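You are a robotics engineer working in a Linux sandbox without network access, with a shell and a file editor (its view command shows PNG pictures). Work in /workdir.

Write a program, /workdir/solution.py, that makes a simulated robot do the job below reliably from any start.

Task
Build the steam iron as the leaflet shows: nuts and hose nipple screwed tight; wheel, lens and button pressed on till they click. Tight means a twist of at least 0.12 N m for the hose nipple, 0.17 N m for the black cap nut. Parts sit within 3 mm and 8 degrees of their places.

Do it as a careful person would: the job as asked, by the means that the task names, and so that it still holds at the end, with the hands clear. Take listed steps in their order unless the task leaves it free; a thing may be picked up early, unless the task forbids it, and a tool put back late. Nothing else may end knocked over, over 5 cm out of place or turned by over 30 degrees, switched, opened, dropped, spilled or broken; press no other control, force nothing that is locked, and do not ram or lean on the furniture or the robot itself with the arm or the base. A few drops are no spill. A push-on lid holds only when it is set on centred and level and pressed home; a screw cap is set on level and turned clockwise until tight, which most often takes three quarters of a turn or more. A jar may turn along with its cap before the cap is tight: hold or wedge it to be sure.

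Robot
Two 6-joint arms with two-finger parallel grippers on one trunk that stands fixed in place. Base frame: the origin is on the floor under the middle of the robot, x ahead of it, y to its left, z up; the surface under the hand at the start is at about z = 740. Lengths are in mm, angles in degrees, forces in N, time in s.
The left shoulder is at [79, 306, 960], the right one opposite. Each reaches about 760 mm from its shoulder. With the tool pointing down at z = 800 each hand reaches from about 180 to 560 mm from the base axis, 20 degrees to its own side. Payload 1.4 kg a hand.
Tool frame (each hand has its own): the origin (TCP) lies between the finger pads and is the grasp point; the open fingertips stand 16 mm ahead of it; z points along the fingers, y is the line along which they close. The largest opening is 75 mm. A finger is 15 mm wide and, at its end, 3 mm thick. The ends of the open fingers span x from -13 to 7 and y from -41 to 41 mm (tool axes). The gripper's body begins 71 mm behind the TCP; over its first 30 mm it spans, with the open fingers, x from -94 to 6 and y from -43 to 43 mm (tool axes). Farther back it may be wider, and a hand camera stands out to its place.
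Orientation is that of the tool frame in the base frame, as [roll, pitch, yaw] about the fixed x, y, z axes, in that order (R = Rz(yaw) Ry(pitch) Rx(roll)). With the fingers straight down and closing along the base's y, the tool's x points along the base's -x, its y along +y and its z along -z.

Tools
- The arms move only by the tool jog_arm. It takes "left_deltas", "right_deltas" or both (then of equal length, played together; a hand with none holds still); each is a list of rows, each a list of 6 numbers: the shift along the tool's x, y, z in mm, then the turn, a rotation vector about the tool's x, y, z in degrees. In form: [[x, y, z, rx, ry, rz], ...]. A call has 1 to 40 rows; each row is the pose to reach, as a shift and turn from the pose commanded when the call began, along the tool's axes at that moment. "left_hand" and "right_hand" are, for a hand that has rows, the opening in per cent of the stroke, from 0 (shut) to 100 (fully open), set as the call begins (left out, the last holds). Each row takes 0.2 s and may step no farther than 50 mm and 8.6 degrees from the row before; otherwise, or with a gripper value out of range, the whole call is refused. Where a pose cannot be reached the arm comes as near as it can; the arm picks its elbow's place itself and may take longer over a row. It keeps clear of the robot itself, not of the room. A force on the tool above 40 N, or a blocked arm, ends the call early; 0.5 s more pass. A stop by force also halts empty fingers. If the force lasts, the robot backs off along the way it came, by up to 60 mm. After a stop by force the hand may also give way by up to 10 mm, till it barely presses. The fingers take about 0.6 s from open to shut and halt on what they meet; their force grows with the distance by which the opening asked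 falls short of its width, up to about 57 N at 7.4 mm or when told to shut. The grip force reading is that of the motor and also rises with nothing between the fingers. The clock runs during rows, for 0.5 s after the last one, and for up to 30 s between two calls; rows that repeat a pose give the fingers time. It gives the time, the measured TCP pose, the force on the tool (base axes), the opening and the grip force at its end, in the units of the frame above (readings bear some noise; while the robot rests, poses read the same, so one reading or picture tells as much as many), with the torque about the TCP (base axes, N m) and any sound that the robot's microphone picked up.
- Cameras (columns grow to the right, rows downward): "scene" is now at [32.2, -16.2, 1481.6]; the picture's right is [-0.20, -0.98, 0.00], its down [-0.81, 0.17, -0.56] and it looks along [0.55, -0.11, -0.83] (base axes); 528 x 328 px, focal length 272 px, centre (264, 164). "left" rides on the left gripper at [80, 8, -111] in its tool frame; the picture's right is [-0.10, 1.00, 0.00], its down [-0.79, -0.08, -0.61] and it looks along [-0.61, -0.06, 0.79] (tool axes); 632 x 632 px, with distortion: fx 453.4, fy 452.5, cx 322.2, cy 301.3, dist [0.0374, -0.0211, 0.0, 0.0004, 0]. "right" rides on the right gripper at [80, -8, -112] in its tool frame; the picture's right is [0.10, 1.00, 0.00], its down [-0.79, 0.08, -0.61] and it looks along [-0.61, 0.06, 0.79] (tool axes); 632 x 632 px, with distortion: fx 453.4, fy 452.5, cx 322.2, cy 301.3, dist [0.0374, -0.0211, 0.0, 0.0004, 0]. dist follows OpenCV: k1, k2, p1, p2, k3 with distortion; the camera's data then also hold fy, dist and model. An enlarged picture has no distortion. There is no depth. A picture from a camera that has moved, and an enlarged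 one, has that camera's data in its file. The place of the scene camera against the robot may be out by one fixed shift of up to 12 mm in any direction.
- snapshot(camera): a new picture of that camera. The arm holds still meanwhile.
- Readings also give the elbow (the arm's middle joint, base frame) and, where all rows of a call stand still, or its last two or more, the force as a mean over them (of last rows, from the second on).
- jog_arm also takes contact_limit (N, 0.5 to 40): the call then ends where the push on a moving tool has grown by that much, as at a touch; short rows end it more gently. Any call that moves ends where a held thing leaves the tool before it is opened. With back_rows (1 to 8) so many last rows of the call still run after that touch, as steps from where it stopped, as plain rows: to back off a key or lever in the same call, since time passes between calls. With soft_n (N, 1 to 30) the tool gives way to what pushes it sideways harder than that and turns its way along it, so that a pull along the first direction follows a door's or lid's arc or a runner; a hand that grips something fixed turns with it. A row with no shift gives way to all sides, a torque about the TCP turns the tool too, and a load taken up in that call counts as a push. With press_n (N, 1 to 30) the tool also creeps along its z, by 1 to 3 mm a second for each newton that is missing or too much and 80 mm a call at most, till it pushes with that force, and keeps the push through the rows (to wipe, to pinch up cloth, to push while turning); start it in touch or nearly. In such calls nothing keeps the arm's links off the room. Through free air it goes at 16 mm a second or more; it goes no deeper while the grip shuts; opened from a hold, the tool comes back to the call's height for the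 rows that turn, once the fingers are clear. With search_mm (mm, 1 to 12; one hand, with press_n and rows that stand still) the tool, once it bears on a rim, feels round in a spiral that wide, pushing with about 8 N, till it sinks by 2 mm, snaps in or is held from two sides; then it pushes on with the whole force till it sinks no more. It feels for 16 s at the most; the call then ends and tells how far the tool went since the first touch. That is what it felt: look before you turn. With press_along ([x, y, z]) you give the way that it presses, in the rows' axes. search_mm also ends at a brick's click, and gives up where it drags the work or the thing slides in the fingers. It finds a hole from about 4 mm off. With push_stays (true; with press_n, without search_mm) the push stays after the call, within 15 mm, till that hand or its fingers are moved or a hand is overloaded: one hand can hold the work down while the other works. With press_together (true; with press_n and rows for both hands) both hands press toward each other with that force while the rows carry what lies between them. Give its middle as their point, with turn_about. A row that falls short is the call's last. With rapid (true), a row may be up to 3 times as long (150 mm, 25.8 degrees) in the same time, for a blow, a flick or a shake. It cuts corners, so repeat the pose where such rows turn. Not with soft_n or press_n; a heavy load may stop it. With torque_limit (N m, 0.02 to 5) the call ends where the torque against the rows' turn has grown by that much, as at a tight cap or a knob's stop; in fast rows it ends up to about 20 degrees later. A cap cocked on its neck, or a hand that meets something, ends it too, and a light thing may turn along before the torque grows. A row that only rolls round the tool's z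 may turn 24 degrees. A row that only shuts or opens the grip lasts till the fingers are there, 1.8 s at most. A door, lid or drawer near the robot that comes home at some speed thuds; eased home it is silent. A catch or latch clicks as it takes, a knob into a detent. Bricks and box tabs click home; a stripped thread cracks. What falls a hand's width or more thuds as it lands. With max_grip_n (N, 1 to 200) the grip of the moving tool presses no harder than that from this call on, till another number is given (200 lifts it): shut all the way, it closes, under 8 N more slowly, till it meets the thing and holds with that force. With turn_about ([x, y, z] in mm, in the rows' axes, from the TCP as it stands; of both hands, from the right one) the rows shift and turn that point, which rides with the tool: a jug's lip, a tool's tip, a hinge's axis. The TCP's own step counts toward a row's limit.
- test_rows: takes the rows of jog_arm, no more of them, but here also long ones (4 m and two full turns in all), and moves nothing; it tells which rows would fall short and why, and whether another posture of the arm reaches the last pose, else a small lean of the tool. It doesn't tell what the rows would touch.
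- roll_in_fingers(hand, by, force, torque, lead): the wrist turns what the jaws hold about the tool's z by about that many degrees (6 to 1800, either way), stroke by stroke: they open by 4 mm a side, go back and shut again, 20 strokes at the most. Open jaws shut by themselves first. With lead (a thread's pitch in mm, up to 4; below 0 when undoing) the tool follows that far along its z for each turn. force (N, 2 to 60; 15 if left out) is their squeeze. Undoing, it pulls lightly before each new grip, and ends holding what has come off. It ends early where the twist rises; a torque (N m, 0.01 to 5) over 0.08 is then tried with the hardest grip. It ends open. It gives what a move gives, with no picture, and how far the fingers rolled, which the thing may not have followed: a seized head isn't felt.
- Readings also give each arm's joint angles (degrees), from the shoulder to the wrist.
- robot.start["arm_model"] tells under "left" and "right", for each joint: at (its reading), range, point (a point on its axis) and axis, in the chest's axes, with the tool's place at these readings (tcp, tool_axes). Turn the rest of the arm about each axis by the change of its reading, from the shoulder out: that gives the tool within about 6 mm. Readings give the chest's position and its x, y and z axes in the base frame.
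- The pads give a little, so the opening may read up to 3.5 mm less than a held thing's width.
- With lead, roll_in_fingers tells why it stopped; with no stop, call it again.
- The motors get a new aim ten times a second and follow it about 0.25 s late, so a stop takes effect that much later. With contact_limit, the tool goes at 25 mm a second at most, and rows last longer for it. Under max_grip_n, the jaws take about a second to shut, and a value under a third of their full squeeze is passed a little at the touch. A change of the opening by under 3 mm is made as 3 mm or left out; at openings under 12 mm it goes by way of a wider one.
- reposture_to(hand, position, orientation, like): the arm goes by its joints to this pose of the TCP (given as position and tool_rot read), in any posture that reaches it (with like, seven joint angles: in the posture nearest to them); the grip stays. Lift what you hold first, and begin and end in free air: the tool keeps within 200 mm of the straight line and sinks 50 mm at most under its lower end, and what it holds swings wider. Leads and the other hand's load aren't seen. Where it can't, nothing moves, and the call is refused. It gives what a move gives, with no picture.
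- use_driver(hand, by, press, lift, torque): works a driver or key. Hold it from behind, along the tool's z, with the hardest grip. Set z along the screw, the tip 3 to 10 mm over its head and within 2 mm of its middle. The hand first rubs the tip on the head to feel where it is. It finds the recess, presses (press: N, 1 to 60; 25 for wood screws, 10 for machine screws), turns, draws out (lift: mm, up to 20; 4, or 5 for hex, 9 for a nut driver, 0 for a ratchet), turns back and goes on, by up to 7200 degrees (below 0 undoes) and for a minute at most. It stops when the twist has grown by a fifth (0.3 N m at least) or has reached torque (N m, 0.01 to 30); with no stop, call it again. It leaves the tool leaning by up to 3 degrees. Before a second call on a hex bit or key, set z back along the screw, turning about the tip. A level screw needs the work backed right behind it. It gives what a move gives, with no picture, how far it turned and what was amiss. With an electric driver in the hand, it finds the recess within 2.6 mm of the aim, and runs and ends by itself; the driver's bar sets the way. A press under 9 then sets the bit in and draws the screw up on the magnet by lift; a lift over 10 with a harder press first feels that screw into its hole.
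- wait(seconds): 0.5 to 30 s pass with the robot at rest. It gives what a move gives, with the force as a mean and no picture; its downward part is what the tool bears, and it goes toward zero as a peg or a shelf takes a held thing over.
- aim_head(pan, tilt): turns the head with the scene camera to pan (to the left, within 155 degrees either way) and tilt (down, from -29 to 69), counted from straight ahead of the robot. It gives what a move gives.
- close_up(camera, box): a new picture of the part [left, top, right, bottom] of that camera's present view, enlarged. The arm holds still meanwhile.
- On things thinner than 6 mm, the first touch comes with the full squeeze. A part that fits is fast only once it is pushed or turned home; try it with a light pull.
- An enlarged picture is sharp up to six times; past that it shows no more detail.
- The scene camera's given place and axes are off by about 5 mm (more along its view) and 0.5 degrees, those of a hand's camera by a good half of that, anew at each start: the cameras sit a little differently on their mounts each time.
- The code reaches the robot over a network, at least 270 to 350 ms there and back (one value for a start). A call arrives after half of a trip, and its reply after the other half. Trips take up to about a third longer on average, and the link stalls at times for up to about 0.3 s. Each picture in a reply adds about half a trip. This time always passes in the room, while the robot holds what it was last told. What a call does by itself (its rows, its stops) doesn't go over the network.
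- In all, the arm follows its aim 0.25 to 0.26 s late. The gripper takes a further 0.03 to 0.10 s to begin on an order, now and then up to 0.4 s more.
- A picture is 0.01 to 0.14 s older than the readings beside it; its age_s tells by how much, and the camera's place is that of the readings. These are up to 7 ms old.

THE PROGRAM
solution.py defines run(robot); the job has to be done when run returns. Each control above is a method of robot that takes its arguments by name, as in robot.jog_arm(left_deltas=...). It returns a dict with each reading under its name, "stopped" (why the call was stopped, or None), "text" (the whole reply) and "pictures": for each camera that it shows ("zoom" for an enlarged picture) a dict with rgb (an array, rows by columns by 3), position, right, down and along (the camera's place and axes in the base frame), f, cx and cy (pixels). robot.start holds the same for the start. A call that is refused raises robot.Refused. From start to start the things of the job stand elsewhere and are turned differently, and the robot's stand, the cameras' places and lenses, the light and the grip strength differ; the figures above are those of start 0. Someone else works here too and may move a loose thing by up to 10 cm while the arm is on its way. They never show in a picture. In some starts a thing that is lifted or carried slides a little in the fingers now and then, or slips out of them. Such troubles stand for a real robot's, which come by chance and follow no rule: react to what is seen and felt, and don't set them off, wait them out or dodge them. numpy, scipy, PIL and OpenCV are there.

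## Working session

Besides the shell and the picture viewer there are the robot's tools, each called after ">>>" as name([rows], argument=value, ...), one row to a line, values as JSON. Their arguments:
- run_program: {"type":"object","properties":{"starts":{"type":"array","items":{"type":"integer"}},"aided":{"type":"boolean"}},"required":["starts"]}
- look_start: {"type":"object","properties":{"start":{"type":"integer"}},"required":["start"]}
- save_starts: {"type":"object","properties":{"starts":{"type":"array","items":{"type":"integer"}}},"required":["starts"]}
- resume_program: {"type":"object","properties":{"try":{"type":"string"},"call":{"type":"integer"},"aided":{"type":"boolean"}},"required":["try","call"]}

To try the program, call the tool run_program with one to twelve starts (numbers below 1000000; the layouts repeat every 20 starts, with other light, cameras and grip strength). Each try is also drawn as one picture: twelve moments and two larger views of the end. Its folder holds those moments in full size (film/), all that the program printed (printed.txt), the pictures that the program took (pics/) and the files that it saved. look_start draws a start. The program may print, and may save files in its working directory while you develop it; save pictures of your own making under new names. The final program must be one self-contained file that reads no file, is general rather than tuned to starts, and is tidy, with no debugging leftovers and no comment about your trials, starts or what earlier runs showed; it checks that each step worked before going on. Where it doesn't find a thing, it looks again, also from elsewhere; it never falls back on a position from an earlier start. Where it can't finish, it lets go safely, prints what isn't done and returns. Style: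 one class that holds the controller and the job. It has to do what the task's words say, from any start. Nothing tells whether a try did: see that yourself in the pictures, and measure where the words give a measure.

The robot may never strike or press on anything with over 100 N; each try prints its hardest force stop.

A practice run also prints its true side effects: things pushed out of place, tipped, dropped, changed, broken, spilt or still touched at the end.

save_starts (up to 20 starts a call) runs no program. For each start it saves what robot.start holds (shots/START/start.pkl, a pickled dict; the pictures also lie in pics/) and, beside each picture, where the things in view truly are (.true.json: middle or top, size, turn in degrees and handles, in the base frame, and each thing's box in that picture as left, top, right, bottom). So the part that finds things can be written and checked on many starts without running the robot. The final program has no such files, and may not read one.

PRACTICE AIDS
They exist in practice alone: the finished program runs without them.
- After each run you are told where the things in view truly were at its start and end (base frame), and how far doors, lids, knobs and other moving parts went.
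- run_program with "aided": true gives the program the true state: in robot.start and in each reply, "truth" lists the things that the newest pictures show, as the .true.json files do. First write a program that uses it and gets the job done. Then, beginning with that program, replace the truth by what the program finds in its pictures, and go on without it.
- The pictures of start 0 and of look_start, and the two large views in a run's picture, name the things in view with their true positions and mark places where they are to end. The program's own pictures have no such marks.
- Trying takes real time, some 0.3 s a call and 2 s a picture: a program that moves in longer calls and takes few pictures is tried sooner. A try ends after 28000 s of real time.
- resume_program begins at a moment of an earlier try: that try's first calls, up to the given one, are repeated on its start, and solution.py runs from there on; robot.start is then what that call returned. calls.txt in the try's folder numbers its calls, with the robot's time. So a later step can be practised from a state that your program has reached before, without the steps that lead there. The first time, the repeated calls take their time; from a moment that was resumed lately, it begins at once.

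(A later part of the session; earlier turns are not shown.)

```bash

    def enlarge(self, camera, view, point, zoom):
        """A close-up about a point, from the camera that took view."""
        size = np.array(view['image'].shape[1::-1])
        corner = (project(view, self.where(view['frame']), point)[0] - size / zoom / 2).clip(0, size - size / zoom)
        reply = self.call('close_up', camera=camera, box=np.r_[corner, corner + size / zoom].round(1).tolist())
        return make_view(reply['pictures']['zoom'], view['frame'])

    def in_view(self, view, name):
        uv, local = project(view, self.where(view['frame']), apply(self.where(name), self.shapes[name]['skin']))
        inside = (uv > 0).all(1) & (uv < view['image'].shape[1::-1]).all(1) & (local[:, 2] > 40) & (local[:, 2] < 1000)
        return inside.mean() > 0.1

    def error_slopes(self, hand):
        """How the tool moves, along its own axes, with each part of the readings' error."""
        back = self.tool(hand)[:3, :3].T
        return block_diag(back, back) @ slopes(lambda error: self.tool(hand, error), self.error[hand])

    def leeway(self, name):
        """How far a body may have been pushed, or have slid in the fingers."""
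        parent, T = self.frames[name]
        if parent in SIDE:
            return carried_doubt(inverse(T), spread(3, 0.3, 3, 1, 6, 1))
        yaw = 4 * (kind_of(name) in LONG)
        return spread(1, 1, 4, 1, 1, yaw / 4) if parent else spread(6, 6, 0, 0, 0, yaw)

    def drift(self, name):
        """How far a frame may get from where it was seen, by the next look."""
        if name == 'head':
            return spread(0.6, 0.6, 0.6, 0.05, 0.05, 0.05)
        long, parent = kind_of(name) in LONG, self.frames[name][0]
        if parent is None:
            return spread(0.6, 0.6, 0, 0, 0, 0.3 * long)
        return spread(0.2, 0.2, 0.05, 0.03, 0.03, 0.15 * long) if parent == IRON else spread(0.2, 0.2, 0.2, 0.15, 0.3, 0.15)

    def look(self, hand, wanted, spot=None, zoom=3.0):
        """Fits the hand and all that it sees to new pictures, and tells whether the wanted bodies were found.

        A spot is also seen enlarged, from the hand and from the head.
        """
        error, doubt, G = self.error[hand], self.error_doubt[hand], self.error_slopes(hand)
        doubt[:6, :6] += NEARBY / 12
        self.frames[hand], prior = (None, self.tool(hand)), G @ doubt @ G.T
        views = [make_view(self.call('snapshot', camera=hand)['pictures'][hand], hand + ' camera')]
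        if spot is not None:
            views += [self.enlarge(hand, views[0], spot, zoom), self.enlarge('scene', self.overview, spot, 6)]
        sights = [(view, name) for view in views for name in self.shapes if self.in_view(view, name)]
        searches = []
        for view in views:
            names = sorted((name for seen_in, name in sights if seen_in is view), key=lambda name: -len(self.shapes[name]['skin']))
            searches += [(view, [name for name in names if hand not in lineage(self.frames, name)])]
            searches += [(view, [name]) for name in names if view is views[0] and self.frames[name][0] != IRON]
        moving = {frame for view, name in sights for frame in lineage(self.frames, name) + [view['frame']]}
        shapes = {**self.shapes, hand: gripper_shape(round(self.width(hand)))}
        for shifted in ((), wanted):
            free = {name: self.doubts[name] + (self.leeway(name) if name in shifted else 0) for name in sorted(moving & set(self.doubts))}
            frames, support, doubts = fit(self.frames, shapes, sights, {hand: prior, **free}, searches)
            shares = [share_found(frames, sights, support, name) for name in wanted]
            self.note(hand, frames, shapes, sights, support, shares)  #dev
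            if min(shares) > (0.45 if shifted else 0.55):
                self.frames, gain = frames, doubt @ G.T @ np.linalg.inv(prior)
                doubt -= gain @ (prior - doubts.pop(hand)) @ gain.T
                for _ in range(3):
                    error += gain @ pose_twist(inverse(self.tool(hand)) @ frames[hand][1])
                self.doubts.update({name: left + self.drift(name) for name, left in doubts.items()})
                return True
        return False

    def find(self, hand, wanted, spot=None, zoom=3.0):
        if not self.look(hand, wanted, spot, zoom):
            raise RuntimeError('the %s is not seen where it was' % ' or the '.join(map(kind_of, wanted)))

    def table_pictures(self):
        """Enlarged head pictures that cover the table within the arms' reach."""
        for hand in sorted(set(SIDE) - self.parked):
            self.park(hand)
        self.call('aim_head', pan=0, tilt=58)
        picture = self.call('snapshot', camera='scene')['pictures']['scene']
        self.overview, size = make_view(picture, 'head'), np.array(picture['rgb'].shape[1::-1])
        self.frames['head'], self.doubts['head'] = (None, camera_pose(picture)), spread(7, 7, 7, 0.5, 0.5, 0.5)
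        uv = project(self.overview, camera_pose(picture), spots((190, 850), (-680, 680), TRAY_FLOOR))[0]
        low, high, tile = uv.min(0).clip(0), uv.max(0).clip(None, size), size / 4
        counts = np.ceil((high - low) / (tile - 3)).astype(int)
        corners = itertools.product(*(np.linspace(a, b, n) for a, b, n in zip(low, high - tile, counts)))
        return [self.call('close_up', camera='scene', box=np.r_[corner, corner + tile].round(1).tolist())['pictures']['zoom']
                for corner in corners]

    def survey(self):
        """Finds the table's edge, the trays, the leaflet, the iron and the parts that are still loose."""
        picture, camera = table_map(self.table_pictures())
        view = make_view(picture, 'map')
        colours = colour_maps(view['image'])
        bench = max(blobs(colours['ground'] > 0.5, 9, 0), key=cv2.contourArea)
        free = cv2.fillConvexPoly(np.zeros(view['image'].shape[:2], np.uint8), cv2.convexHull(bench), 1)
        self.edge, self.bare = near_edge(bench), cv2.blur(colours['table'] * free, (15, 15)) > 0.4
        self.fixtures = [(ROBOT, np.eye(4))] + [(TRAY, T) for T in find_trays(colours, camera[:3, 3])]
        paper = (np.maximum(colours['white'], colours['steel']) > 0.5) & (free > 0)
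        for outline in sorted((b for b in blobs(paper, 15, 8000) if b[:, 1].min() < 100), key=len)[-1:]:
            self.fixtures.append((LEAFLET, near_edge(outline)))
            cv2.fillPoly(free, [outline], 0)
        for name in self.loose():
            self.forget(name)
        fitted = {name: self.frames[name][1] for name in self.assembly() if name != IRON}
        looks_like = next((name for name in fitted if kind_of(name) == 'cover'), IRON)
        height = 0 if looks_like == IRON else fitted[looks_like][2, 3]
        guesses = likely_poses(view, camera, colours, kind_of(looks_like), TABLE + height, free > 0, 4)
        score, T = max((refined(view, camera, IRON, lifted(T, -height), score, fitted) for score, T in guesses),
                       key=lambda found: found[0], default=(0, None))
        self.log('survey iron', score)  #dev
        if score < 0.15:
            raise RuntimeError('the iron was not found')
        self.add(IRON, None, T, spread(3, 3, 0.1, 0.05, 0.05, 2))
        for name in self.assembly():
            cover_up(free, view, camera, self.where(name), self.shapes[name])
        for kind in SWATCHES:
            names = ['%s %d' % (kind, k) for k, step in enumerate(STEPS) if step[0] == kind]
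            names = [name for name in names if name not in self.shapes]
            z = TRAY_FLOOR + RIB_HEIGHT * (kind == 'washer')
            guesses = likely_poses(view, camera, colours, kind, z, free > 0, len(names) + 2) if names else []
            found = sorted((refined(view, camera, kind, T, score, {}) for score, T in guesses), key=lambda found: -found[0])
            self.log('survey', kind, [(round(float(score), 2), T[:2, 3].round().tolist()) for score, T in found]) if names else 0  #dev
            for name, (score, T) in zip(names, found):
                if score > 0.3:
                    cover_up(free, view, camera, T, SHAPES[kind])
                    self.add_loose(name, T, camera[:3, 3])

    def add_loose(self, name, T, eye):
        """Takes note of a part that was seen from eye as if it stood in a tray."""
        tray, on_rib = self.tray_under(T[:3, 3]), kind_of(name) == 'washer'
        if tray is None:
            T, on_rib = pose((T[:3, 3] - eye) * (TABLE - T[2, 3]) / (T[2, 3] - eye[2])) @ T, False
        if on_rib:
            self.fixtures.append((RIB, level(T[:3, 3], yaw_of(tray))))
        self.add(name, None, T, spread(3, 3, 4 if on_rib else 0.1, 0.05, 0.05, 2 * (kind_of(name) in LONG)))

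    # ------------------------------------------------------------------------- choosing the way

    def part_for(self, index):
        """The part for a step: the one that is under way, or else the nearest of its kind."""
        kind = STEPS[index][0]
        names = [name for name in self.shapes if kind_of(name) == kind]
        begun = [name for name in names if self.frames[name][0] in SIDE] + self.assembly()[index + 1:]
        loose = sorted((name for name in names if self.frames[name][0] is None), key=lambda name: self.where(name)[0, 3])
        if not begun + loose:
            raise RuntimeError('no %s was found' % kind)
        return (begun + loose)[0]

    def takings(self, name):
        """By hand, hold and spin: the cost of gripping a part where it stands."""
        grips, widths, costs, _ = holds(kind_of(name))
        tools, world = self.where(name) @ spins(kind_of(name)) @ grips[:, None], self.world()
        efforts = {hand: self.effort(hand, tools) + self.effort(hand, lifted(tools, 12)) for hand in SIDE}
        room = np.full(tools.shape[:2], np.inf)
        for k in zip(*np.nonzero(np.isfinite(np.minimum(*efforts.values())))):
            room[k] = costs[k[0]] + crowding(tools[k], opening_for(widths[k[0]], 5.5), world, TABLE)
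        return {hand: room + efforts[hand] for hand in SIDE}

    def puttings(self, index, irons):
        """By hand, pose of the iron, hold and spin: the cost of putting a step's part on."""
        tools, costs, _ = seatings(index)
        able = np.isfinite(costs)
        low = irons[:, None] @ tools[able]
        high = lifted(low, CLEAR - STEPS[index][1][2])
        body = (low[..., 0, :] @ np.c_[cuboid((-94, 108), (-40, 40), (-110,)), np.ones(4)].T).min(-1)
        result = {hand: np.full((len(irons), *costs.shape), np.inf) for hand in SIDE}
        for hand in SIDE:
            result[hand][:, able] = np.where(body > 180, costs[able], np.inf) + self.effort(hand, low) + self.effort(hand, high)
        return result

    def choose_station(self):
        """The place of the iron at which the remaining steps are done with the least strain."""
        now, world = self.where(IRON), self.world(self.assembly())
        places = [self.edge @ level((x, y - self.edge[1, 3], 0), np.radians(yaw))
                  for x in range(55, 240, 20) for y in range(-240, 241, 20) for yaw in range(-180, 180, 15)]
        places = np.array([now] + [T for T in places if apply(inverse(self.edge) @ T, SHAPES[IRON]['skin'])[:, 0].min() > -8
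                                   and clearance(SHAPES[IRON], T, world, 15) >= 15])
        total = np.array([0] + [2 + 0.3 * abs(wrap(yaw_of(T) - yaw_of(now))) for T in places[1:]])
        for index in range(self.done, len(STEPS)):
            kind, putting = STEPS[index][0], self.puttings(index, places)
            ways = [8 + (holds(kind)[2] + putting[hand].min(2)).min(1) for hand in SIDE]
            for name in [name for name in self.loose() if kind_of(name) == kind][:1]:
                ways += [(taking.min(1) + putting[hand].min(2)).min(1) for hand, taking in self.takings(name).items()]
            total += np.min(ways, 0).clip(None, 60)
            if kind in TIGHT:
                total += 20 / (0.3 + np.max([(putting[hand][:, 0] < 4).sum(1) for hand in SIDE], 0))
        self.log('station cost', total[0], total.min())  #dev
        return places[total.argmin()]

    def choose_way(self, name):
        """The cost, hand, hold and spin for taking a part straight to its seat."""
        taking, putting = self.takings(name), self.puttings(self.done, self.where(IRON)[None])
        totals = {hand: taking[hand] + putting[hand][0].min(1)[:, None] for hand in SIDE}
        return min((total.min(), hand, *np.unravel_index(total.argmin(), total.shape)) for hand, total in totals.items())

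    def choose_stop(self, name, taking):
        """The cost, hand, hold and place for setting a part down on the bare table, on its way to its seat."""
        kind, shape, now = kind_of(name), self.shapes[name], self.where(name)
        grips, widths, costs, _ = holds(kind)
        world, putting = self.world([name]), self.puttings(self.done, self.where(IRON)[None])
        places = [level((x, y, TABLE), yaw) for x in range(240, 620, 30) for y in range(-630, 631, 30)
                  for yaw in np.radians(range(0, 360, 20) if kind in LONG else [0])]
        places = np.array([T for T in places if lies_on(self.bare, apply(T, shape['skin'][::5])) and clearance(shape, T, world, 22) >= 22])
        places = places.reshape(-1, 1, 4, 4) @ spins(kind)
        tools = places[:, None] @ grips[:, None]
        efforts = {hand: self.effort(hand, tools) + self.effort(hand, lifted(tools, 50)) for hand in SIDE}
        onward = np.min([(efforts[hand].min(2) + costs + putting[hand][0].min(1)).min(1) for hand in SIDE], 0)
        onward += np.linalg.norm(places[:, 0, :2, 3] - now[:2, 3], axis=1) / 300
        best = (np.inf,)
        for hand in SIDE:
            totals = onward[:, None, None] + taking[hand][:, None] + efforts[hand]
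            for place, hold, spin in zip(*np.unravel_index(np.argsort(totals, None)[:300], totals.shape)):
                if totals[place, hold, spin] < best[0]:
                    room = crowding(tools[place, hold, spin], opening_for(widths[hold], 5.5), world, TABLE)
                    best = min(best, (totals[place, hold, spin] + room, hand, hold, places[place, spin]), key=lambda way: way[0])
        return best

    # ------------------------------------------------------------------------- carrying

    def take(self, hand, name, hold, spin):
        """Grips a part that stands on the table or in a tray."""
        kind = kind_of(name)
        grip, width = holds(kind)[0][hold], holds(kind)[1][hold]
        self.frames[name] = (None, self.where(name) @ spins(kind)[spin])
        rise = self.shapes[name]['skin'][:, 2].max() + 22 - grip[2, 3]

        def above():
            T, G = self.where(name) @ grip, self.error_slopes(hand)[:3]
            return self.aloft(hand, T, T[2, 3] + rise + min(3 * np.sqrt(np.trace(G @ self.error_doubt[hand] @ G.T)), 60))

        self.travel(hand, above(), opening_for(width, 5.5))
        for _ in range(3):
            self.find(hand, [name], self.where(name)[:3, 3] if kind == 'washer' else None)
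            if span(gap(self.tool(hand), above())) < 16:
                break
            self.move(hand, above())
        floor = TABLE if self.tray_under(self.where(name)[:3, 3]) is None else TRAY_FLOOR
        goal = self.where(name) @ grip
        goal = lifted(goal, max(floor - 0.5 - apply(goal, gripper_shape(0)['skin'][:8])[:, 2].min(), 0))
        path = [self.aloft(hand, goal, z) for z in goal[2, 3] + np.linspace(rise, 0, 12)]
        self.move(hand, path[0], speed=14.0)
        self.settle(hand, path[0], 2.5, PAD)
        self.follow(hand, path, speed=14.0)
        self.settle(hand, goal, 1.4, PAD)
        if self.tool(hand)[2, 3] > goal[2, 3] + 4:
            raise RuntimeError('the fingers did not get down to the %s' % kind)
        self.set_fingers(hand, 0)
        if not max(width - 4, 1.5) < self.width(hand) < width + 2.5:
            raise RuntimeError('the %s was missed' % kind)
        self.hold, self.unladen[hand] = hold, (self.friction[hand].copy(), self.friction_doubt[hand].copy())
        self.friction_doubt[hand][1:5, 1, 1] += np.radians(0.7) ** 2 * (kind in LONG)
        slid = (inverse(self.where(name) @ grip) @ self.tool(hand))[:3, 3] * [1, 0, 1]
        self.add(name, hand, inverse(grip @ pose(slid)), carried_doubt(grip, spread(1.5, 0.3, 1.5, 0.8, 3, 0.8)))

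    def set_down(self, hand, name, place):
        """Lowers a held part to a place on the table, and lets go of it."""
        self.move(hand, self.aloft(hand, lifted(place, -2) @ inverse(self.frames[name][1]), 0), speed=6.0, learn=False)
        self.open_fingers(hand, opening_for(self.width(hand), 12 if name == IRON else 6))
        self.add(name, None, place, spread(6, 6, 0, 0, 0, 5 * (kind_of(name) in LONG)))
        self.rise(hand, self.tool(hand)[2, 3] + 25 + self.shapes[name]['skin'][:, 2].max() - holds(kind_of(name))[0][self.hold][2, 3] + 16)

    def stop_over(self, hand, name, place):
        """Carries a held part to a place on the table."""
        self.travel(hand, lifted(place, 35) @ inverse(self.frames[name][1]))
        self.look(hand, [name])
        self.settle(hand, lifted(place, 35) @ inverse(self.frames[name][1]), 4.0, PAD)
        self.set_down(hand, name, place)
        self.find(hand, [name])

    def fetch(self, name):
        """Takes a part up, by way of a stop on the table if that spares the arms much strain."""
        for stops in range(3):
            cost, hand, hold, spin = self.choose_way(name)
            self.log('way', name, cost, hand, hold, spin)  #dev
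            if cost > 9 and stops < 2:
                taking = self.takings(name)
                detour = self.choose_stop(name, {hand: taking[hand].min(1) for hand in SIDE})
                self.log('stop', *detour[:3], detour[-1][:2, 3] if len(detour) > 1 else '')  #dev
                if detour[0] + 4 < cost:
                    _, hand, hold, place = detour
                    self.take(hand, name, hold, taking[hand][hold].argmin())
                    self.stop_over(hand, name, place)
                    continue
            if np.isfinite(cost):
                return self.take(hand, name, hold, spin)
        raise RuntimeError('the %s cannot be brought to its seat' % kind_of(name))

    def shift_iron(self):
        """Takes the iron by a stud to where it is built best, in as many goes as the arms need."""
        goal, (grips, _, _, firm) = self.choose_station(), holds(IRON)
        for _ in range(5):
            now = self.where(IRON)
            if span(gap(now, goal)) < 18:
                return
            taking, world, ways = self.takings(IRON), self.world(self.assembly()), [(np.inf,)]
            swing = wrap(yaw_of(goal) - yaw_of(now))
            for share, turning in itertools.product((1, 0.75, 0.5, 0.3), (swing, swing - np.copysign(2 * np.pi, swing))):
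                path = np.array([level(now[:3, 3] + s * (goal - now)[:3, 3], yaw_of(now) + s * turning)
                                 for s in np.linspace(0, share, 25)])
                if clearance(SHAPES[IRON], path[-1], world, 8) < 8:
                    continue
                for lift, hand in itertools.product((3, 30, 75), SIDE):
                    if min(clearance(SHAPES[IRON], lifted(T, max(lift - 15, 0)), world, 8) for T in path[2:]) >= 8:
                        costs = taking[hand][:, 0] + self.effort(hand, lifted(path, lift)[:, None] @ grips).max(0)
                        costs[(firm & (self.done < 7)) != (lift > 3)] = np.inf
                        ways.append((costs.min() + 14 * (1 - share) + abs(turning) + lift / 25, hand, costs.argmin(), lift, path))
            way = min(ways, key=lambda way: way[0])
            self.log('shift', *way[:4])  #dev
            if not np.isfinite(way[0]):
                return
            _, hand, hold, lift, path = way
            self.take(hand, IRON, hold, 0)
            tools = lifted(path @ grips[hold], lift)
            self.move(hand, tools[0], speed=14.0)
            self.settle(hand, tools[0], 4.0, PAD)
            self.follow(hand, tools, speed=25.0 if lift > 3 else 10.0)
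            self.set_down(hand, IRON, path[-1])
            if not self.look(hand, [IRON]):
                self.survey()

    # ------------------------------------------------------------------------- putting together

    def seat(self):
        """This step's seat on the iron, shifted with the part that guides it."""
        kind, seat, entry, _ = STEPS[self.done]
        for name in self.assembly():
            if kind_of(name) == GUIDES.get(kind):
                T = self.frames[name][1]
                return np.r_[apply(T, (*seat[:2], entry - T[2, 3]))[:2], seat[2]]
        return np.array(seat, float)

    def height(self, name):
        """How high the foot of a part is above this step's seat; of a long one, at its higher end."""
        ends = spots((-STUD_X, STUD_X) if kind_of(name) in LONG else (0,), (0,), 0)
        parent, T = self.frames[name]
        if parent in SIDE:
            T = inverse(self.where(IRON)) @ self.tool(parent) @ T
        return apply(T, ends)[:, 2].max() - STEPS[self.done][1][2]

    def mount(self, hand, name):
        """Brings a held part over its seat, lines it up by sight and puts it on."""
        kind, seat, entry, ending = STEPS[self.done]
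        costs = self.puttings(self.done, self.where(IRON)[None])[hand][0, self.hold]
        spin, long, way_in = costs.argmin(), kind in LONG, entry - seat[2]
        if not np.isfinite(costs[spin]):
            raise RuntimeError('the seat of the %s is out of reach' % kind)

        def at(height, shift=(0, 0)):
            return self.where(IRON) @ pose(self.seat() + (*shift, height)) @ spins(kind)[spin] @ inverse(self.frames[name][1])

        def mouth():
            return apply(self.frames[name][1], (0, 0, STUD_TOP - entry if kind == 'cover' else 0))

        def watch():
            self.find(hand, [name] if kind in ASIDE else [IRON, name], apply(self.tool(hand), mouth()), 1.8 if long else 3.0)

        def gone_in():
            watch()
            self.log('entered', kind, way_in - self.height(name), gap(at(depth), self.tool(hand)))  #dev
            return way_in - self.height(name) > (4.5 if ending == 'slide' else 2.5)

        top, aside = CLEAR - seat[2], ASIDE.get(kind, 0)
        self.travel(hand, min(at(top, (0, aside)), at(top, (0, -aside)), key=lambda T: self.effort(hand, T)))
        self.find(hand, [IRON, name])
        self.move(hand, at(top), speed=25.0)
        if top > way_in + 30:
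            self.settle(hand, at(top), 2.5, mouth(), long)
        depth, self.snapped = max(way_in - 12, -2), False
        for attempt, shift in enumerate(TRIALS):
            self.move(hand, swung(hand, at(way_in, shift), 6), speed=14.0)
            for tolerance in (1.2, 0.55, 0.55, 0.7, 0.9)[attempt > 0:]:
                self.settle(hand, swung(hand, at(way_in, shift), 6), tolerance, mouth(), long, True)
                watch()
                miss = np.linalg.norm(self.miss(hand, swung(hand, at(way_in, shift), 6), mouth(), long, True)[0])
                self.log('hover', kind, miss)  #dev
                if miss < min(tolerance + 0.25, 0.8):
                    break
            start = self.tool(hand)
            arc = [swung(hand, start, rise) for rise in np.linspace(0, at(way_in - 2)[2, 3] - start[2, 3], 4)]
            self.follow(hand, arc + line(arc[-1], at(depth)), speed=3.0, learn=False)
            if gone_in():
                break
            if attempt % 3 == 2:
                self.push(hand, 8, search_mm=4)
                self.move(hand, at(depth), speed=3.0, learn=False)
                if gone_in():
                    break
        else:
            raise RuntimeError('the %s did not go on' % kind)
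        if ending == 'slide':
            drop = seatings(self.done)[2][self.hold, spin]
            self.move(hand, at(drop - 1), speed=5.0, learn=False, contact_limit=22)
            if self.height(name) > drop + 6:
                raise RuntimeError('the %s did not slide down' % kind)
        elif ending != 'lay' and not self.snapped:
            self.push(hand, {'snap': 24, 'push': 14, 'screw': 4}[ending])
        self.log('seated', kind, self.height(name), self.snapped)  #dev
        place = pose(self.seat() + UP * (ending == 'screw') * self.height(name)) @ spins(kind)[spin]
        self.forget(name)
        self.add(name, IRON, place, spread(0.5, 0.5, 1.2, 0.2, 0.2, 0.6 * long))
        self.open_fingers(hand, opening_for(self.width(hand) + 1, 3.5))

    def upright_tools(self, hand, name, point, width):
        """The longest clockwise sweep of upright tool poses about a point of a part on the iron."""
        centre, world = apply(self.where(name), point), self.world([name])
        tools = np.array([tool_pose(centre, yaw) for yaw in bearing(hand, centre) + np.radians(np.arange(120, -121, -6))])
        return tools[longest_run([effort < 2.5 and effort + crowding(T, width, world, TABLE) < 3
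                                  for T, effort in zip(tools, self.effort(hand, tools))])]

    def come_to(self, name, point, width):
        """Brings the fingers of the hand that can turn most about a point of a part there, and gives that hand."""
        hand = max(SIDE, key=lambda hand: len(self.upright_tools(hand, name, point, width)) * (1 if hand in self.parked else 1.4))
        tools = self.upright_tools(hand, name, point, width)
        if not len(tools):
            raise RuntimeError('the %s cannot be reached on the iron' % kind_of(name))
        if np.linalg.norm(gap(self.tool(hand), tools[0])[:3]) > 6:
            self.travel(hand, self.aloft(hand, tools[len(tools) // 2], TABLE + CLEAR + 25), width)
            for rise in (25, 0):
                self.find(hand, [IRON])
                tools = self.upright_tools(hand, name, point, width)
                goal = self.aloft(hand, tools[len(tools) // 2], tools[0, 2, 3] + rise)
                self.move(hand, goal, speed=14.0)
                self.settle(hand, goal, 1.2, PAD)
        return hand

    def tighten(self, name):
        """Turns a part clockwise, stroke by stroke, till it has resisted twice with more than the twist that is asked."""
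        kind = kind_of(name)
        point, width = holds(kind)[0][0][:3, 3], opening_for(holds(kind)[1][0], 4)
        hand, stalls, turned = self.come_to(name, point, width), 0, 0.0
        while turned < 16 * np.pi:
            tools = self.upright_tools(hand, name, point, width)
            if len(tools) < 3:
                raise RuntimeError('there is no room to turn the %s' % kind)
            here = np.argmin([span(gap(self.tool(hand), T)) for T in tools])
            self.drive(hand, [self.angles[hand]] * 4 + paced(hand, self.aim(hand, [self.tool(hand), *tools[here::-1]]), 46.0, 3.0), width)
            self.doubts[IRON] = self.doubts[IRON] + spread(1, 1, 0, 0, 0, 1)
            self.doubts[name] = self.doubts[name] + spread(0, 0, 0.6, 0, 0, 0)
            self.find(hand, [IRON, name], self.where(name)[:3, 3] if stalls else None)
            if stalls >= 2 and self.height(name) < 1.8:
                return hand
            tools = self.upright_tools(hand, name, point, width)
            self.settle(hand, tools[0], 1.2, PAD)
            reply = self.drive(hand, [self.angles[hand]] * 4 + list(self.aim(hand, lifted(tools, -3))), 0, learn=False,
                               torque_limit=TIGHT[kind] + 0.04)
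            self.log('stroke', kind, 6 * len(tools), 'h', self.height(name), 'short', np.degrees(gap(tools[-1], self.tool(hand))[5]), 'torque', reply[hand + '_ft_torque'][2], 'w', self.width(hand), bool(reply['stopped']))  #dev
            if reply['stopped'] and 'torque' not in reply['stopped']:
                raise RuntimeError('the %s arm was stopped: %s' % (hand, reply['stopped']))
            stalls += bool(reply['stopped']) and self.height(name) < 2.2
            turned += np.radians(6 * len(tools))
        raise RuntimeError('the %s did not get tight' % kind)

    def tamp(self, name):
        """Presses on a part with the tips of the shut fingers."""
        point = (24 * (kind_of(name) in LONG), 0, self.shapes[name]['skin'][:, 2].max() + 20)
        hand = self.come_to(name, point, 0)
        self.push(hand, 30 if STEPS[self.done][3] == 'snap' else 15)
        return hand

    def inspect(self, hand, name):
        """Draws back and looks at a part on its seat, from a second place if need be."""
        self.rise(hand, TABLE + CLEAR + 20)
        T = self.tool(hand)
        for back in (0, 50):
            if back:
                self.move(hand, self.aloft(hand, pose(-back * unit(T[:3, 0] * [1, 1, 0])) @ T, T[2, 3] + 20))
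            self.doubts[name] = self.doubts[name] + spread(0, 0, 1, 0, 0, 0)
            if self.look(hand, [IRON, name], self.where(name)[:3, 3], 1.8 if kind_of(name) in LONG else 3.0):
                self.log('check', name, self.height(name), self.frames[name][1][:2, 3] - STEPS[self.done][1][:2], self.snapped)  #dev
                return
        if self.look(hand, [IRON]):
            self.forget(name)
        raise RuntimeError('the %s is not seen on its seat' % kind_of(name))

    def do_step(self):
        """Does what is still to be done for the present step, and checks it."""
        kind, _, _, ending = STEPS[self.done]
        if self.done == 0 and not any(map(self.carried, SIDE)) or not self.seat_in_reach():
            self.shift_iron()
        name = self.part_for(self.done)
        if self.frames[name][0] is None:
            self.fetch(name)
        hand = self.frames[name][0]
        if hand in SIDE:
            self.mount(hand, name)
        elif ending != 'screw':
            hand = self.tamp(name)
        if ending == 'screw':
            hand = self.tighten(name)
        for remedy in (None, self.tamp, self.tamp):
            hand = remedy(name) if remedy else hand
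            self.inspect(hand, name)
            if self.snapped if ending == 'snap' else self.height(name) < 2:
                return
        raise RuntimeError('the %s is not home' % kind)

    def seat_in_reach(self):
        putting = self.puttings(self.done, self.where(IRON)[None])
        return any(map(self.carried, SIDE)) or np.isfinite(list(putting.values())).any()

    # ------------------------------------------------------------------------- the job

    def free_hands(self):
        """Opens the hands that hold no loose part, and sets the iron down if it is held."""
        for hand in SIDE:
            for name in self.carried(hand):
                self.frames[hand] = (None, self.tool(hand))
                if name == IRON:
                    self.set_down(hand, IRON, level([*self.where(IRON)[:2, 3], TABLE], yaw_of(self.where(IRON))))
                elif self.width(hand) < 2:
                    self.forget(name)
            if hand not in self.parked and not self.carried(hand):
                self.open_fingers(hand, opening_for(self.width(hand), 4))

    def put_aside(self):
        """Sets what is held down on the table."""
        for hand in SIDE:
            for name in self.carried(hand):
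                taking = {other: np.full(len(holds(kind_of(name))[0]), np.inf) for other in SIDE}
                taking[hand][self.hold] = 0
                way = self.choose_stop(name, taking)
                if np.isfinite(way[0]):
                    self.stop_over(hand, name, way[-1])

    def build(self):
        """Goes through the steps; after a setback it takes stock anew and tries again."""
        setbacks = 0
        self.prepare()
        while self.done < len(STEPS) and setbacks < 7:
            try:
                if setbacks or IRON not in self.shapes:
                    self.free_hands()
                    if setbacks in (3, 5):
                        self.doubt_readings()
                    self.survey()
                    if setbacks and setbacks % 2 == 0:
                        self.put_aside()
                self.begin()  #dev
                self.do_step()
                self.done, setbacks = self.done + 1, 0
            except (RuntimeError, self.robot.Refused) as trouble:
                print('Setback:', trouble)
                self.log('SETBACK', self.done, trouble)  #dev
                setbacks += 1
        for action in (self.free_hands, self.put_aside, *(functools.partial(self.park, hand) for hand in sorted(set(SIDE) - self.parked))):
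            with contextlib.suppress(RuntimeError, self.robot.Refused):
                action()
        left = [step[0] for step in STEPS[self.done:]]
        print('Not done: ' + ', '.join(left) if left else 'The iron is built.')

    def prepare(self):
        for hand in SIDE:
            self.find_mount(hand)


def run(robot):
    IronBuilder(robot).build()
'''
rep("CLEAR = STUD_TOP + 22\n","""CLEAR = STUD_TOP + 20
# How far a part that would hide the iron is held to the side while the iron is sought.
ASIDE = {'cover': 95, 'handle': 45}
# Where a part is aimed, from its seat, in one trial after the other.
TRIALS = ((0, 0), (0, 0), (0, 0), (0.8, 0), (-0.4, 0.7), (-0.4, -0.7))
""")
open(p,'w').write(s)

p='src/a_geom.py'; s=open(p).read()
rep("import functools\nimport itertools\n","import contextlib\nimport functools\nimport itertools\nimport re\n")
open(p,'w').write(s)

p='src/c_vision.py'; s=open(p).read()
s+='''

def share_found(frames, sights, support, body):
    """How much of the outline of a body, with all that it bears, lies on edges in the picture that shows it best."""
    totals = {}
    for (view, name), (share, count) in zip(sights, support):
        if body in lineage(frames, name):
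            totals[id(view)] = totals.get(id(view), 0) + np.array([share * count, count])
    return max((found / count for found, count in totals.values() if count > 14), default=0.0)
'''
open(p,'w').write(s)

p='src/f_survey.py'; s=open(p).read()
rep('''def cover_up(''','''def refined(view, camera, kind, T, score, fitted):
    """Fits a part, with what is fitted to it, to the map; gives the score with the edges' say, and the pose."""
    frames = {'map': (None, camera), kind: (None, T), **{name: (kind, place) for name, place in fitted.items()}}
    shapes = {name: SHAPES[kind_of(name)] for name in [kind, *fitted]}
    sights, doubt = [(view, name) for name in shapes], spread(5, 5, 0, 0, 0, 4) if kind in LONG else spread(3, 3, 0, 0, 0, 0)
    frames, support, _ = fit(frames, shapes, sights, {kind: doubt}, [(view, list(shapes))])
    shares, counts = np.transpose(support)
    return score * (shares @ counts) / max(counts.sum(), 1), frames[kind][1]


def lies_on(mask, points):
    rows, columns = (np.array([MAP_X[1], MAP_Y[1]]) - points[:, :2]).astype(int).T
    return 0 <= min(rows.min(), columns.min()) and rows.max() < len(mask) and columns.max() < mask.shape[1] and mask[rows, columns].all()


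def cover_up(''')
rep("RIB = make_shape(hulls=[cuboid((-12, 12), (-4, 4), (-8, 0))])","RIB_HEIGHT = 8.0\nRIB = make_shape(hulls=[cuboid((-12, 12), (-4, 4), (-RIB_HEIGHT, 0))])")
open(p,'w').write(s)

p='src/z_dev.py'; s=open(p).read()
rep("def note(self, hand, frames, shapes, sights, support):","def note(self, hand, frames, shapes, sights, support, shares):")
rep("""'%.1fs' % spent, hand, 'hand moved',""","""'%.1fs' % spent, np.array(shares), hand, 'hand moved',""")
rep("""    def part_for(self, index):
        if index == self.done and getattr(self, 'saved', None) != self.calls:
""","""    def begin(self):
        index = self.done
        if getattr(self, 'saved', None) != self.calls:
""")
rep("""                raise RuntimeError('stop')
        return super().part_for(index)
""","""                raise KeyError('stop')
""")
a=s.index("        q, c = joints"); b=s.index("        return reply\n\n    def note")
s=s[:a]+s[b:]
rep("""        if words[0] == 'check':""","""        if words[0] in ('check', 'stroke'):""")
rep("if not l.startswith(('left_',","if not l.startswith(('stops so far', 'left_',")
open(p,'w').write(s)
E
cat > mk.sh <<'E'
#!/bin/bash
# ./mk.sh -> dev build ; ./mk.sh final -> clean build
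cd /workdir
if [ "$1" = final ]; then cat src/[a-y]_*.py | grep -v '#dev$' > solution.py; else cat src/[a-z]_*.py > solution.py; [ -n "$1" ] && echo "$1" >> solution.py; fi
python3 -c "import ast;ast.parse(open('solution.py').read())" && wc -l solution.py
E
./mk.sh; cat dev/offline.py; python3 -m pyflakes solution.py 2>&1 | head
```

```text
1894 solution.py
# offline planner check on the saved survey maps
import sys,pickle,glob,time; sys.path.insert(0,'/workdir')
import os; os.chdir('/tmp')
import solution as S, numpy as np
class R: pass
for f in sorted(glob.glob('/workdir/runs/007_start*/data.pkl')):
    s=int(f.split('start')[1].split('/')[0]); pics,_=pickle.load(open(f,'rb'))
    if len(sys.argv)>1 and str(s) not in sys.argv[1:]: continue
    r=R(); r.start=pickle.load(open(f'/workdir/shots/{s}/start.pkl','rb')); j=S.IronBuilder(r)
    j.table_pictures=lambda:[p for k,p in pics.items() if k!='full']
    t=time.time(); j.survey(); t1=time.time(); T=j.choose_station(); n=j.where('soleplate')
    print(s,len(j.shapes),'edge',j.edge[0,3].round(),n[:2,3].round(),np.degrees(S.yaw_of(n)).round(),'->',T[:2,3].round(),np.degrees(S.yaw_of(T)).round(),'t %.1f %.1f'%(t1-t,time.time()-t1))
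    j.frames['soleplate']=(None,T); out=[]
    for i,st in enumerate(S.STEPS):
        name=j.part_for(i); c,h,hold,sp,ss=j.choose_way(name,i); G=S.holds(st[0])[0][hold]
        out.append('%s:%.1f%s%d/%d'%(st[0][:4],c,h[0].upper(),round(np.degrees(np.arcsin(-G[2,0]*-1))),S.seatings(i)[2][hold,ss])); j.forget(name)
    print('   ',' '.join(out))
python3.13: No module named pyflakes
```

```bash
cd /workdir && ls && wc -l src/*.py && cat mk.sh res.sh && cat src/a_geom.py src/b_shapes.py
```

```text
dev
mk.sh
pics
res.sh
runs
shots
solution.py
src
src_v1
start0
  166 src/a_geom.py
   92 src/b_shapes.py
  259 src/c_vision.py
   28 src/d_gripper.py
   60 src/e_parts.py
  197 src/f_survey.py
  145 src/g_plan.py
  810 src/h_robot.py
  137 src/z_dev.py
 1894 total
#!/bin/bash
# ./mk.sh -> dev build ; ./mk.sh final -> clean build
cd /workdir
if [ "$1" = final ]; then cat src/[a-y]_*.py | grep -v '#dev$' > solution.py; else cat src/[a-z]_*.py > solution.py; [ -n "$1" ] && echo "$1" >> solution.py; fi
python3 -c "import ast;ast.parse(open('solution.py').read())" && wc -l solution.py
#!/bin/bash
# ./res.sh "python text" run:start:step ...   -> dev build with those states embedded
cd /workdir; ./mk.sh "$1"; shift
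python3 - "$@" <<'P'
import sys,glob,base64,zlib
out=[]
for a in sys.argv[1:]:
    r,s,k=a.split(':')
    f=sorted(glob.glob(f'runs/{int(r):03d}_start{s}/state_{int(k):02d}_c*.pkl'),key=lambda f:int(f.split('_c')[-1][:-4]))[-1]; print(f)
    out.append(base64.b64encode(zlib.compress(open(f,'rb').read())).decode())
open('solution.py','a').write('\nSTATES = %r\n'%out)
P
"""Builds the steam iron with two soft arms, guided by shape models that are fitted to camera pictures."""
import contextlib
import functools
import itertools
import re

import cv2
import numpy as np
from scipy.linalg import block_diag
from scipy.spatial import ConvexHull
from scipy.spatial.distance import cdist
from scipy.spatial.transform import Rotation

# ----------------------------------------------------------------------------- poses and arms (mm, radians)

SIDE = {'left': 1.0, 'right': -1.0}
UPPER_ARM, FOREARM, FOREARM_BEND, WRIST = 264.0, 252.24, np.radians(13.76), 74.0
HAND = np.array([43.7, 0.0, 166.2])
JOINT_LOW = np.radians([-135, -75, 28, -84, -78, -114])
JOINT_HIGH = np.radians([135, 112, 165, 84, 78, 114])
UP = np.array([0.0, 0.0, 1.0])


def turn(axis, angle):
    """Rotation matrix about the x, y or z axis (0, 1, 2)."""
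    i, j = (axis + 1) % 3, (axis + 2) % 3
    R = np.eye(3)
    R[i, i] = R[j, j] = np.cos(angle)
    R[j, i] = np.sin(angle)
    R[i, j] = -R[j, i]
    return R


def pose(p=(0, 0, 0), R=None):
    T = np.eye(4)
    T[:3, 3] = p
    if R is not None:
        T[:3, :3] = R
    return T


def level(p, yaw):
    return pose(p, turn(2, yaw))


def inverse(T):
    return pose(-T[:3, :3].T @ T[:3, 3], T[:3, :3].T)


def apply(T, points):
    return np.asarray(points, float) @ T[:3, :3].T + T[:3, 3]


def twist_pose(twist):
    return pose(twist[:3], Rotation.from_rotvec(twist[3:]).as_matrix())


def pose_twist(T):
    return np.r_[T[:3, 3], Rotation.from_matrix(T[:3, :3]).as_rotvec()]


def yaw_of(T):
    return np.arctan2(T[1, 0], T[0, 0])


def lean_of(T):
    return np.arccos(np.clip(T[2, 2], -1, 1))


def wrap(angle):
    return (angle + np.pi) % (2 * np.pi) - np.pi


def unit(v):
    return v / np.maximum(np.linalg.norm(v, axis=-1, keepdims=True), 1e-12)


def tool_pose(p, yaw, tilt=0.0):
    """Fingers down with the camera looking along yaw; tilt swings the fingertips that way."""
    return pose(p, turn(2, yaw) @ turn(1, np.pi - tilt))


def arm_base(hand):
    return np.array([60.0, 300.0 * SIDE[hand], 960.1])


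def bearing(hand, p):
    d = np.asarray(p)[:2] - arm_base(hand)[:2]
    return np.arctan2(d[1], d[0])


def forward(hand, q):
    links = np.array([UPPER_ARM, FOREARM, WRIST])
    pitch = np.array([q[1], q[1] + q[2] - FOREARM_BEND, q[1] + q[2] + q[3]])
    swing = turn(2, q[0])
    R = swing @ turn(1, pitch[2]) @ turn(0, q[4]) @ turn(2, q[5])
    return pose(arm_base(hand) + swing @ [20 + links @ np.sin(pitch), 0, links @ np.cos(pitch)] + R @ HAND, R)


def joints(hand, T):
    """Joint angles for tool poses; the arm is taken as stretched where a pose lies too far."""
    R = T[..., :3, :3]
    x, y, z = np.moveaxis(T[..., :3, 3] - R @ HAND - arm_base(hand), -1, 0)
    swing = np.arctan2(y, x)
    c, s = np.cos(swing)[..., None], np.sin(swing)[..., None]
    ahead, aside = c * R[..., 0, :] + s * R[..., 1, :], c * R[..., 1, :] - s * R[..., 0, :]
    pitch = np.arctan2(ahead[..., 2], R[..., 2, 2]) % (2 * np.pi)
    r, z = np.hypot(x, y) - 20 - WRIST * np.sin(pitch), z - WRIST * np.cos(pitch)
    bend = np.arccos(np.clip((r * r + z * z - UPPER_ARM ** 2 - FOREARM ** 2) / (2 * UPPER_ARM * FOREARM), -1, 1))
    shoulder = np.arctan2(r, z) - np.arctan2(FOREARM * np.sin(bend), UPPER_ARM + FOREARM * np.cos(bend))
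    elbow = bend + FOREARM_BEND
    return np.stack([swing, shoulder, elbow, pitch - shoulder - elbow,
                     -np.arcsin(np.clip(aside[..., 2], -1, 1)), np.arctan2(aside[..., 0], aside[..., 1])], -1)


def strain(q):
    """Grows from 0 as joints come near their limits, and is infinite beyond them."""
    room = np.minimum(q - JOINT_LOW, JOINT_HIGH - q) / np.radians([10, 10, 22, 10, 10, 14])
    return np.where(room < 0, np.inf, 3 * np.clip(1 - room, 0, 1) ** 2).sum(-1)


def lifted(T, height):
    return pose((0, 0, height)) @ T


def swung(hand, T, height):
    """T raised by the shoulder joint alone."""
    shoulder = level(arm_base(hand), joints(hand, T)[0]) @ pose((20, 0, 0))
    local = inverse(shoulder) @ T
    return shoulder @ pose(R=turn(1, -height / local[0, 3])) @ local


def gap(A, B):
    """The shift and the turn from pose A to pose B, along the base's axes."""
    return np.r_[B[:3, 3] - A[:3, 3], Rotation.from_matrix(B[:3, :3] @ A[:3, :3].T).as_rotvec()]


def nudged(T, change):
    return pose(T[:3, 3] + change[:3], Rotation.from_rotvec(change[3:]).as_matrix() @ T[:3, :3])


def span(change):
    """The length of a shift or, if that takes longer, of a turn."""
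    return max(np.linalg.norm(change[:3]), 330 * np.linalg.norm(change[3:]))


def line(A, B):
    change = gap(A, B)
    return [nudged(A, share * change) for share in np.linspace(0, 1, int(span(change) / 8) + 2)]


def slopes(function, x):
    """How the pose that function gives shifts and turns with each of its arguments."""
    T = function(x)
    return np.array([gap(T, function(x + step)) for step in 1e-4 * np.eye(len(x))]).T / 1e-4


def paced(hand, path, speed, last):
    """Picks a joint goal for each row from a dense path: speed mm apart at most, slowing to last at the end."""
    tools = [forward(hand, q) for q in path]
    lengths = np.cumsum([0] + [span(gap(A, B)) + 1e-6 for A, B in zip(tools, tools[1:])])
    marks, step = [lengths[-1]], last
    while marks[-1] > 1.2 * step:
        marks.append(marks[-1] - step)
        step = min(1.7 * step, speed, 6 + 0.45 * marks[-1])
    return list(np.array([np.interp(marks[::-1], lengths, angles) for angles in np.transpose(path)]).T)


# ----------------------------------------------------------------------------- shapes

def line_samples(a, b):
    count = max(int(np.linalg.norm(b - a) / 0.7 + 0.37), 1)
    return a + np.outer((np.arange(count) + 0.5) / count, b - a), np.tile(unit(b - a), (count, 1))


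def make_shape(points=(), directions=(), cones=(), hulls=()):
    """Edge samples, cone pieces (for contours), convex solids (for hiding and clearance) and points on their edges."""
    solids, skin = [], [np.zeros((0, 3))]
    for corners in hulls:
        hull = ConvexHull(corners)
        planes = np.unique(hull.equations.round(5), axis=0)
        centre = (np.min(corners, 0) + np.max(corners, 0)) / 2
        solids.append((planes[:, :3], planes[:, 3], centre, np.linalg.norm(corners - centre, axis=1).max()))
        for face, others, plane in zip(hull.simplices, hull.neighbors, hull.equations):
            for k in np.flatnonzero(hull.equations[others, :3] @ plane[:3] < 0.999):
                a, b = corners[np.delete(face, k)]
                skin.append(np.linspace(a, b, int(np.linalg.norm(b - a) / 4) + 2))
    skin = np.vstack(skin)
    return {'points': np.reshape(points, (-1, 3)), 'directions': np.reshape(directions, (-1, 3)), 'cones': list(cones),
            'solids': solids, 'skin': skin[np.unique(np.round(skin / 3), axis=0, return_index=True)[1]], 'margin': 0.6}


def join(*shapes, margin=0.6):
    joined = {key: np.vstack([s[key] for s in shapes]) for key in ('points', 'directions', 'skin')}
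    return dict(joined, margin=margin, **{key: [x for s in shapes for x in s[key]] for key in ('cones', 'solids')})


def wire(corners, closed=False):
    corners = np.asarray(corners, float)
    ends = np.roll(corners, -1, 0) if closed else corners[1:]
    lines = [line_samples(a, b) for a, b in zip(corners, ends)]
    return make_shape(*(np.vstack([line[k] for line in lines]) for k in (0, 1)))


def circle(r, z, count, x=0.0, y=0.0):
    angle = np.arange(count) * 2 * np.pi / count
    return np.c_[x + r * np.cos(angle), y + r * np.sin(angle), np.full(count, z)]


def ring(r, z, x=0.0, y=0.0):
    count = 24 + 12 * int(r / 1.9 + 0.37)
    return make_shape(circle(r, z, count, x, y), np.cross(UP, circle(1, 0, count)))


def lathe(profile, x=0.0, y=0.0, creases=None):
    """A turned piece from its (radius, height) profile; creases picks the corners that show as rings."""
    rings = [ring(*profile[k], x, y) for k in (range(len(profile)) if creases is None else creases)]
    walls = [(a, b) for a, b in zip(profile, profile[1:]) if b[1] - a[1] > 0.3]
    return join(*rings, make_shape(cones=[(pose((x, y, 0)), a, b) for a, b in walls],
                                   hulls=[np.vstack([circle(*a, 20, x, y), circle(*b, 20, x, y)]) for a, b in walls]))


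def rod(a, b, r):
    a, b = np.asarray(a, float), np.asarray(b, float)
    axis, length = unit(b - a), np.linalg.norm(b - a)
    T = pose(a, np.c_[UP, np.cross(axis, UP), axis])
    return make_shape(cones=[(T, (r, 0), (r, length))],
                      hulls=[apply(T, np.vstack([circle(r, 0, 12), circle(r, length, 12)]))])


def raised(outline, z):
    return np.c_[outline, np.full(len(outline), z)]


def mirrored(half):
    """A closed outline from its half with y >= 0."""
    return np.array(list(half) + [(x, -y) for x, y in half[::-1] if y > 0], float)


def slab(outline, z0, z1, foot=True, uprights=()):
    top, bottom = raised(outline, z1), raised(outline, z0)
    return join(wire(top, True), *([wire(bottom, True)] if foot else []),
                *(wire([bottom[k], top[k]]) for k in uprights), make_shape(hulls=[np.vstack([top, bottom])]))


def block(x0, x1, half, z0, z1, foot=True):
    return slab(mirrored([(x0, half), (x1, half)]), z0, z1, foot, range(4))


def bar(x0, x1, half, height, radius):
    """A box with rounded edges, of which only the contours show."""
    low, high = np.array([x0, -half, 0]) + radius, np.array([x1, half, height]) - radius
    corners = np.array([(x, y, z) for z in (low[2], high[2])
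                        for x, y in ((low[0], low[1]), (high[0], low[1]), (high[0], high[1]), (low[0], high[1]))])
    rods = [rod(corners[k], corners[k // 4 * 4 + (k + 1) % 4], radius) for k in range(8)]
    uprights = [lathe([(radius, low[2]), (radius, high[2])], x, y, ()) for x, y, _ in corners[:4]]
    ball = radius * unit(np.array([(x, y, z) for x in (-1, 0, 1) for y in (-1, 0, 1) for z in (-1, 0, 1)], float))
    return make_shape(cones=join(*rods, *uprights)['cones'], hulls=[(corners[:, None] + ball).reshape(-1, 3)])
```

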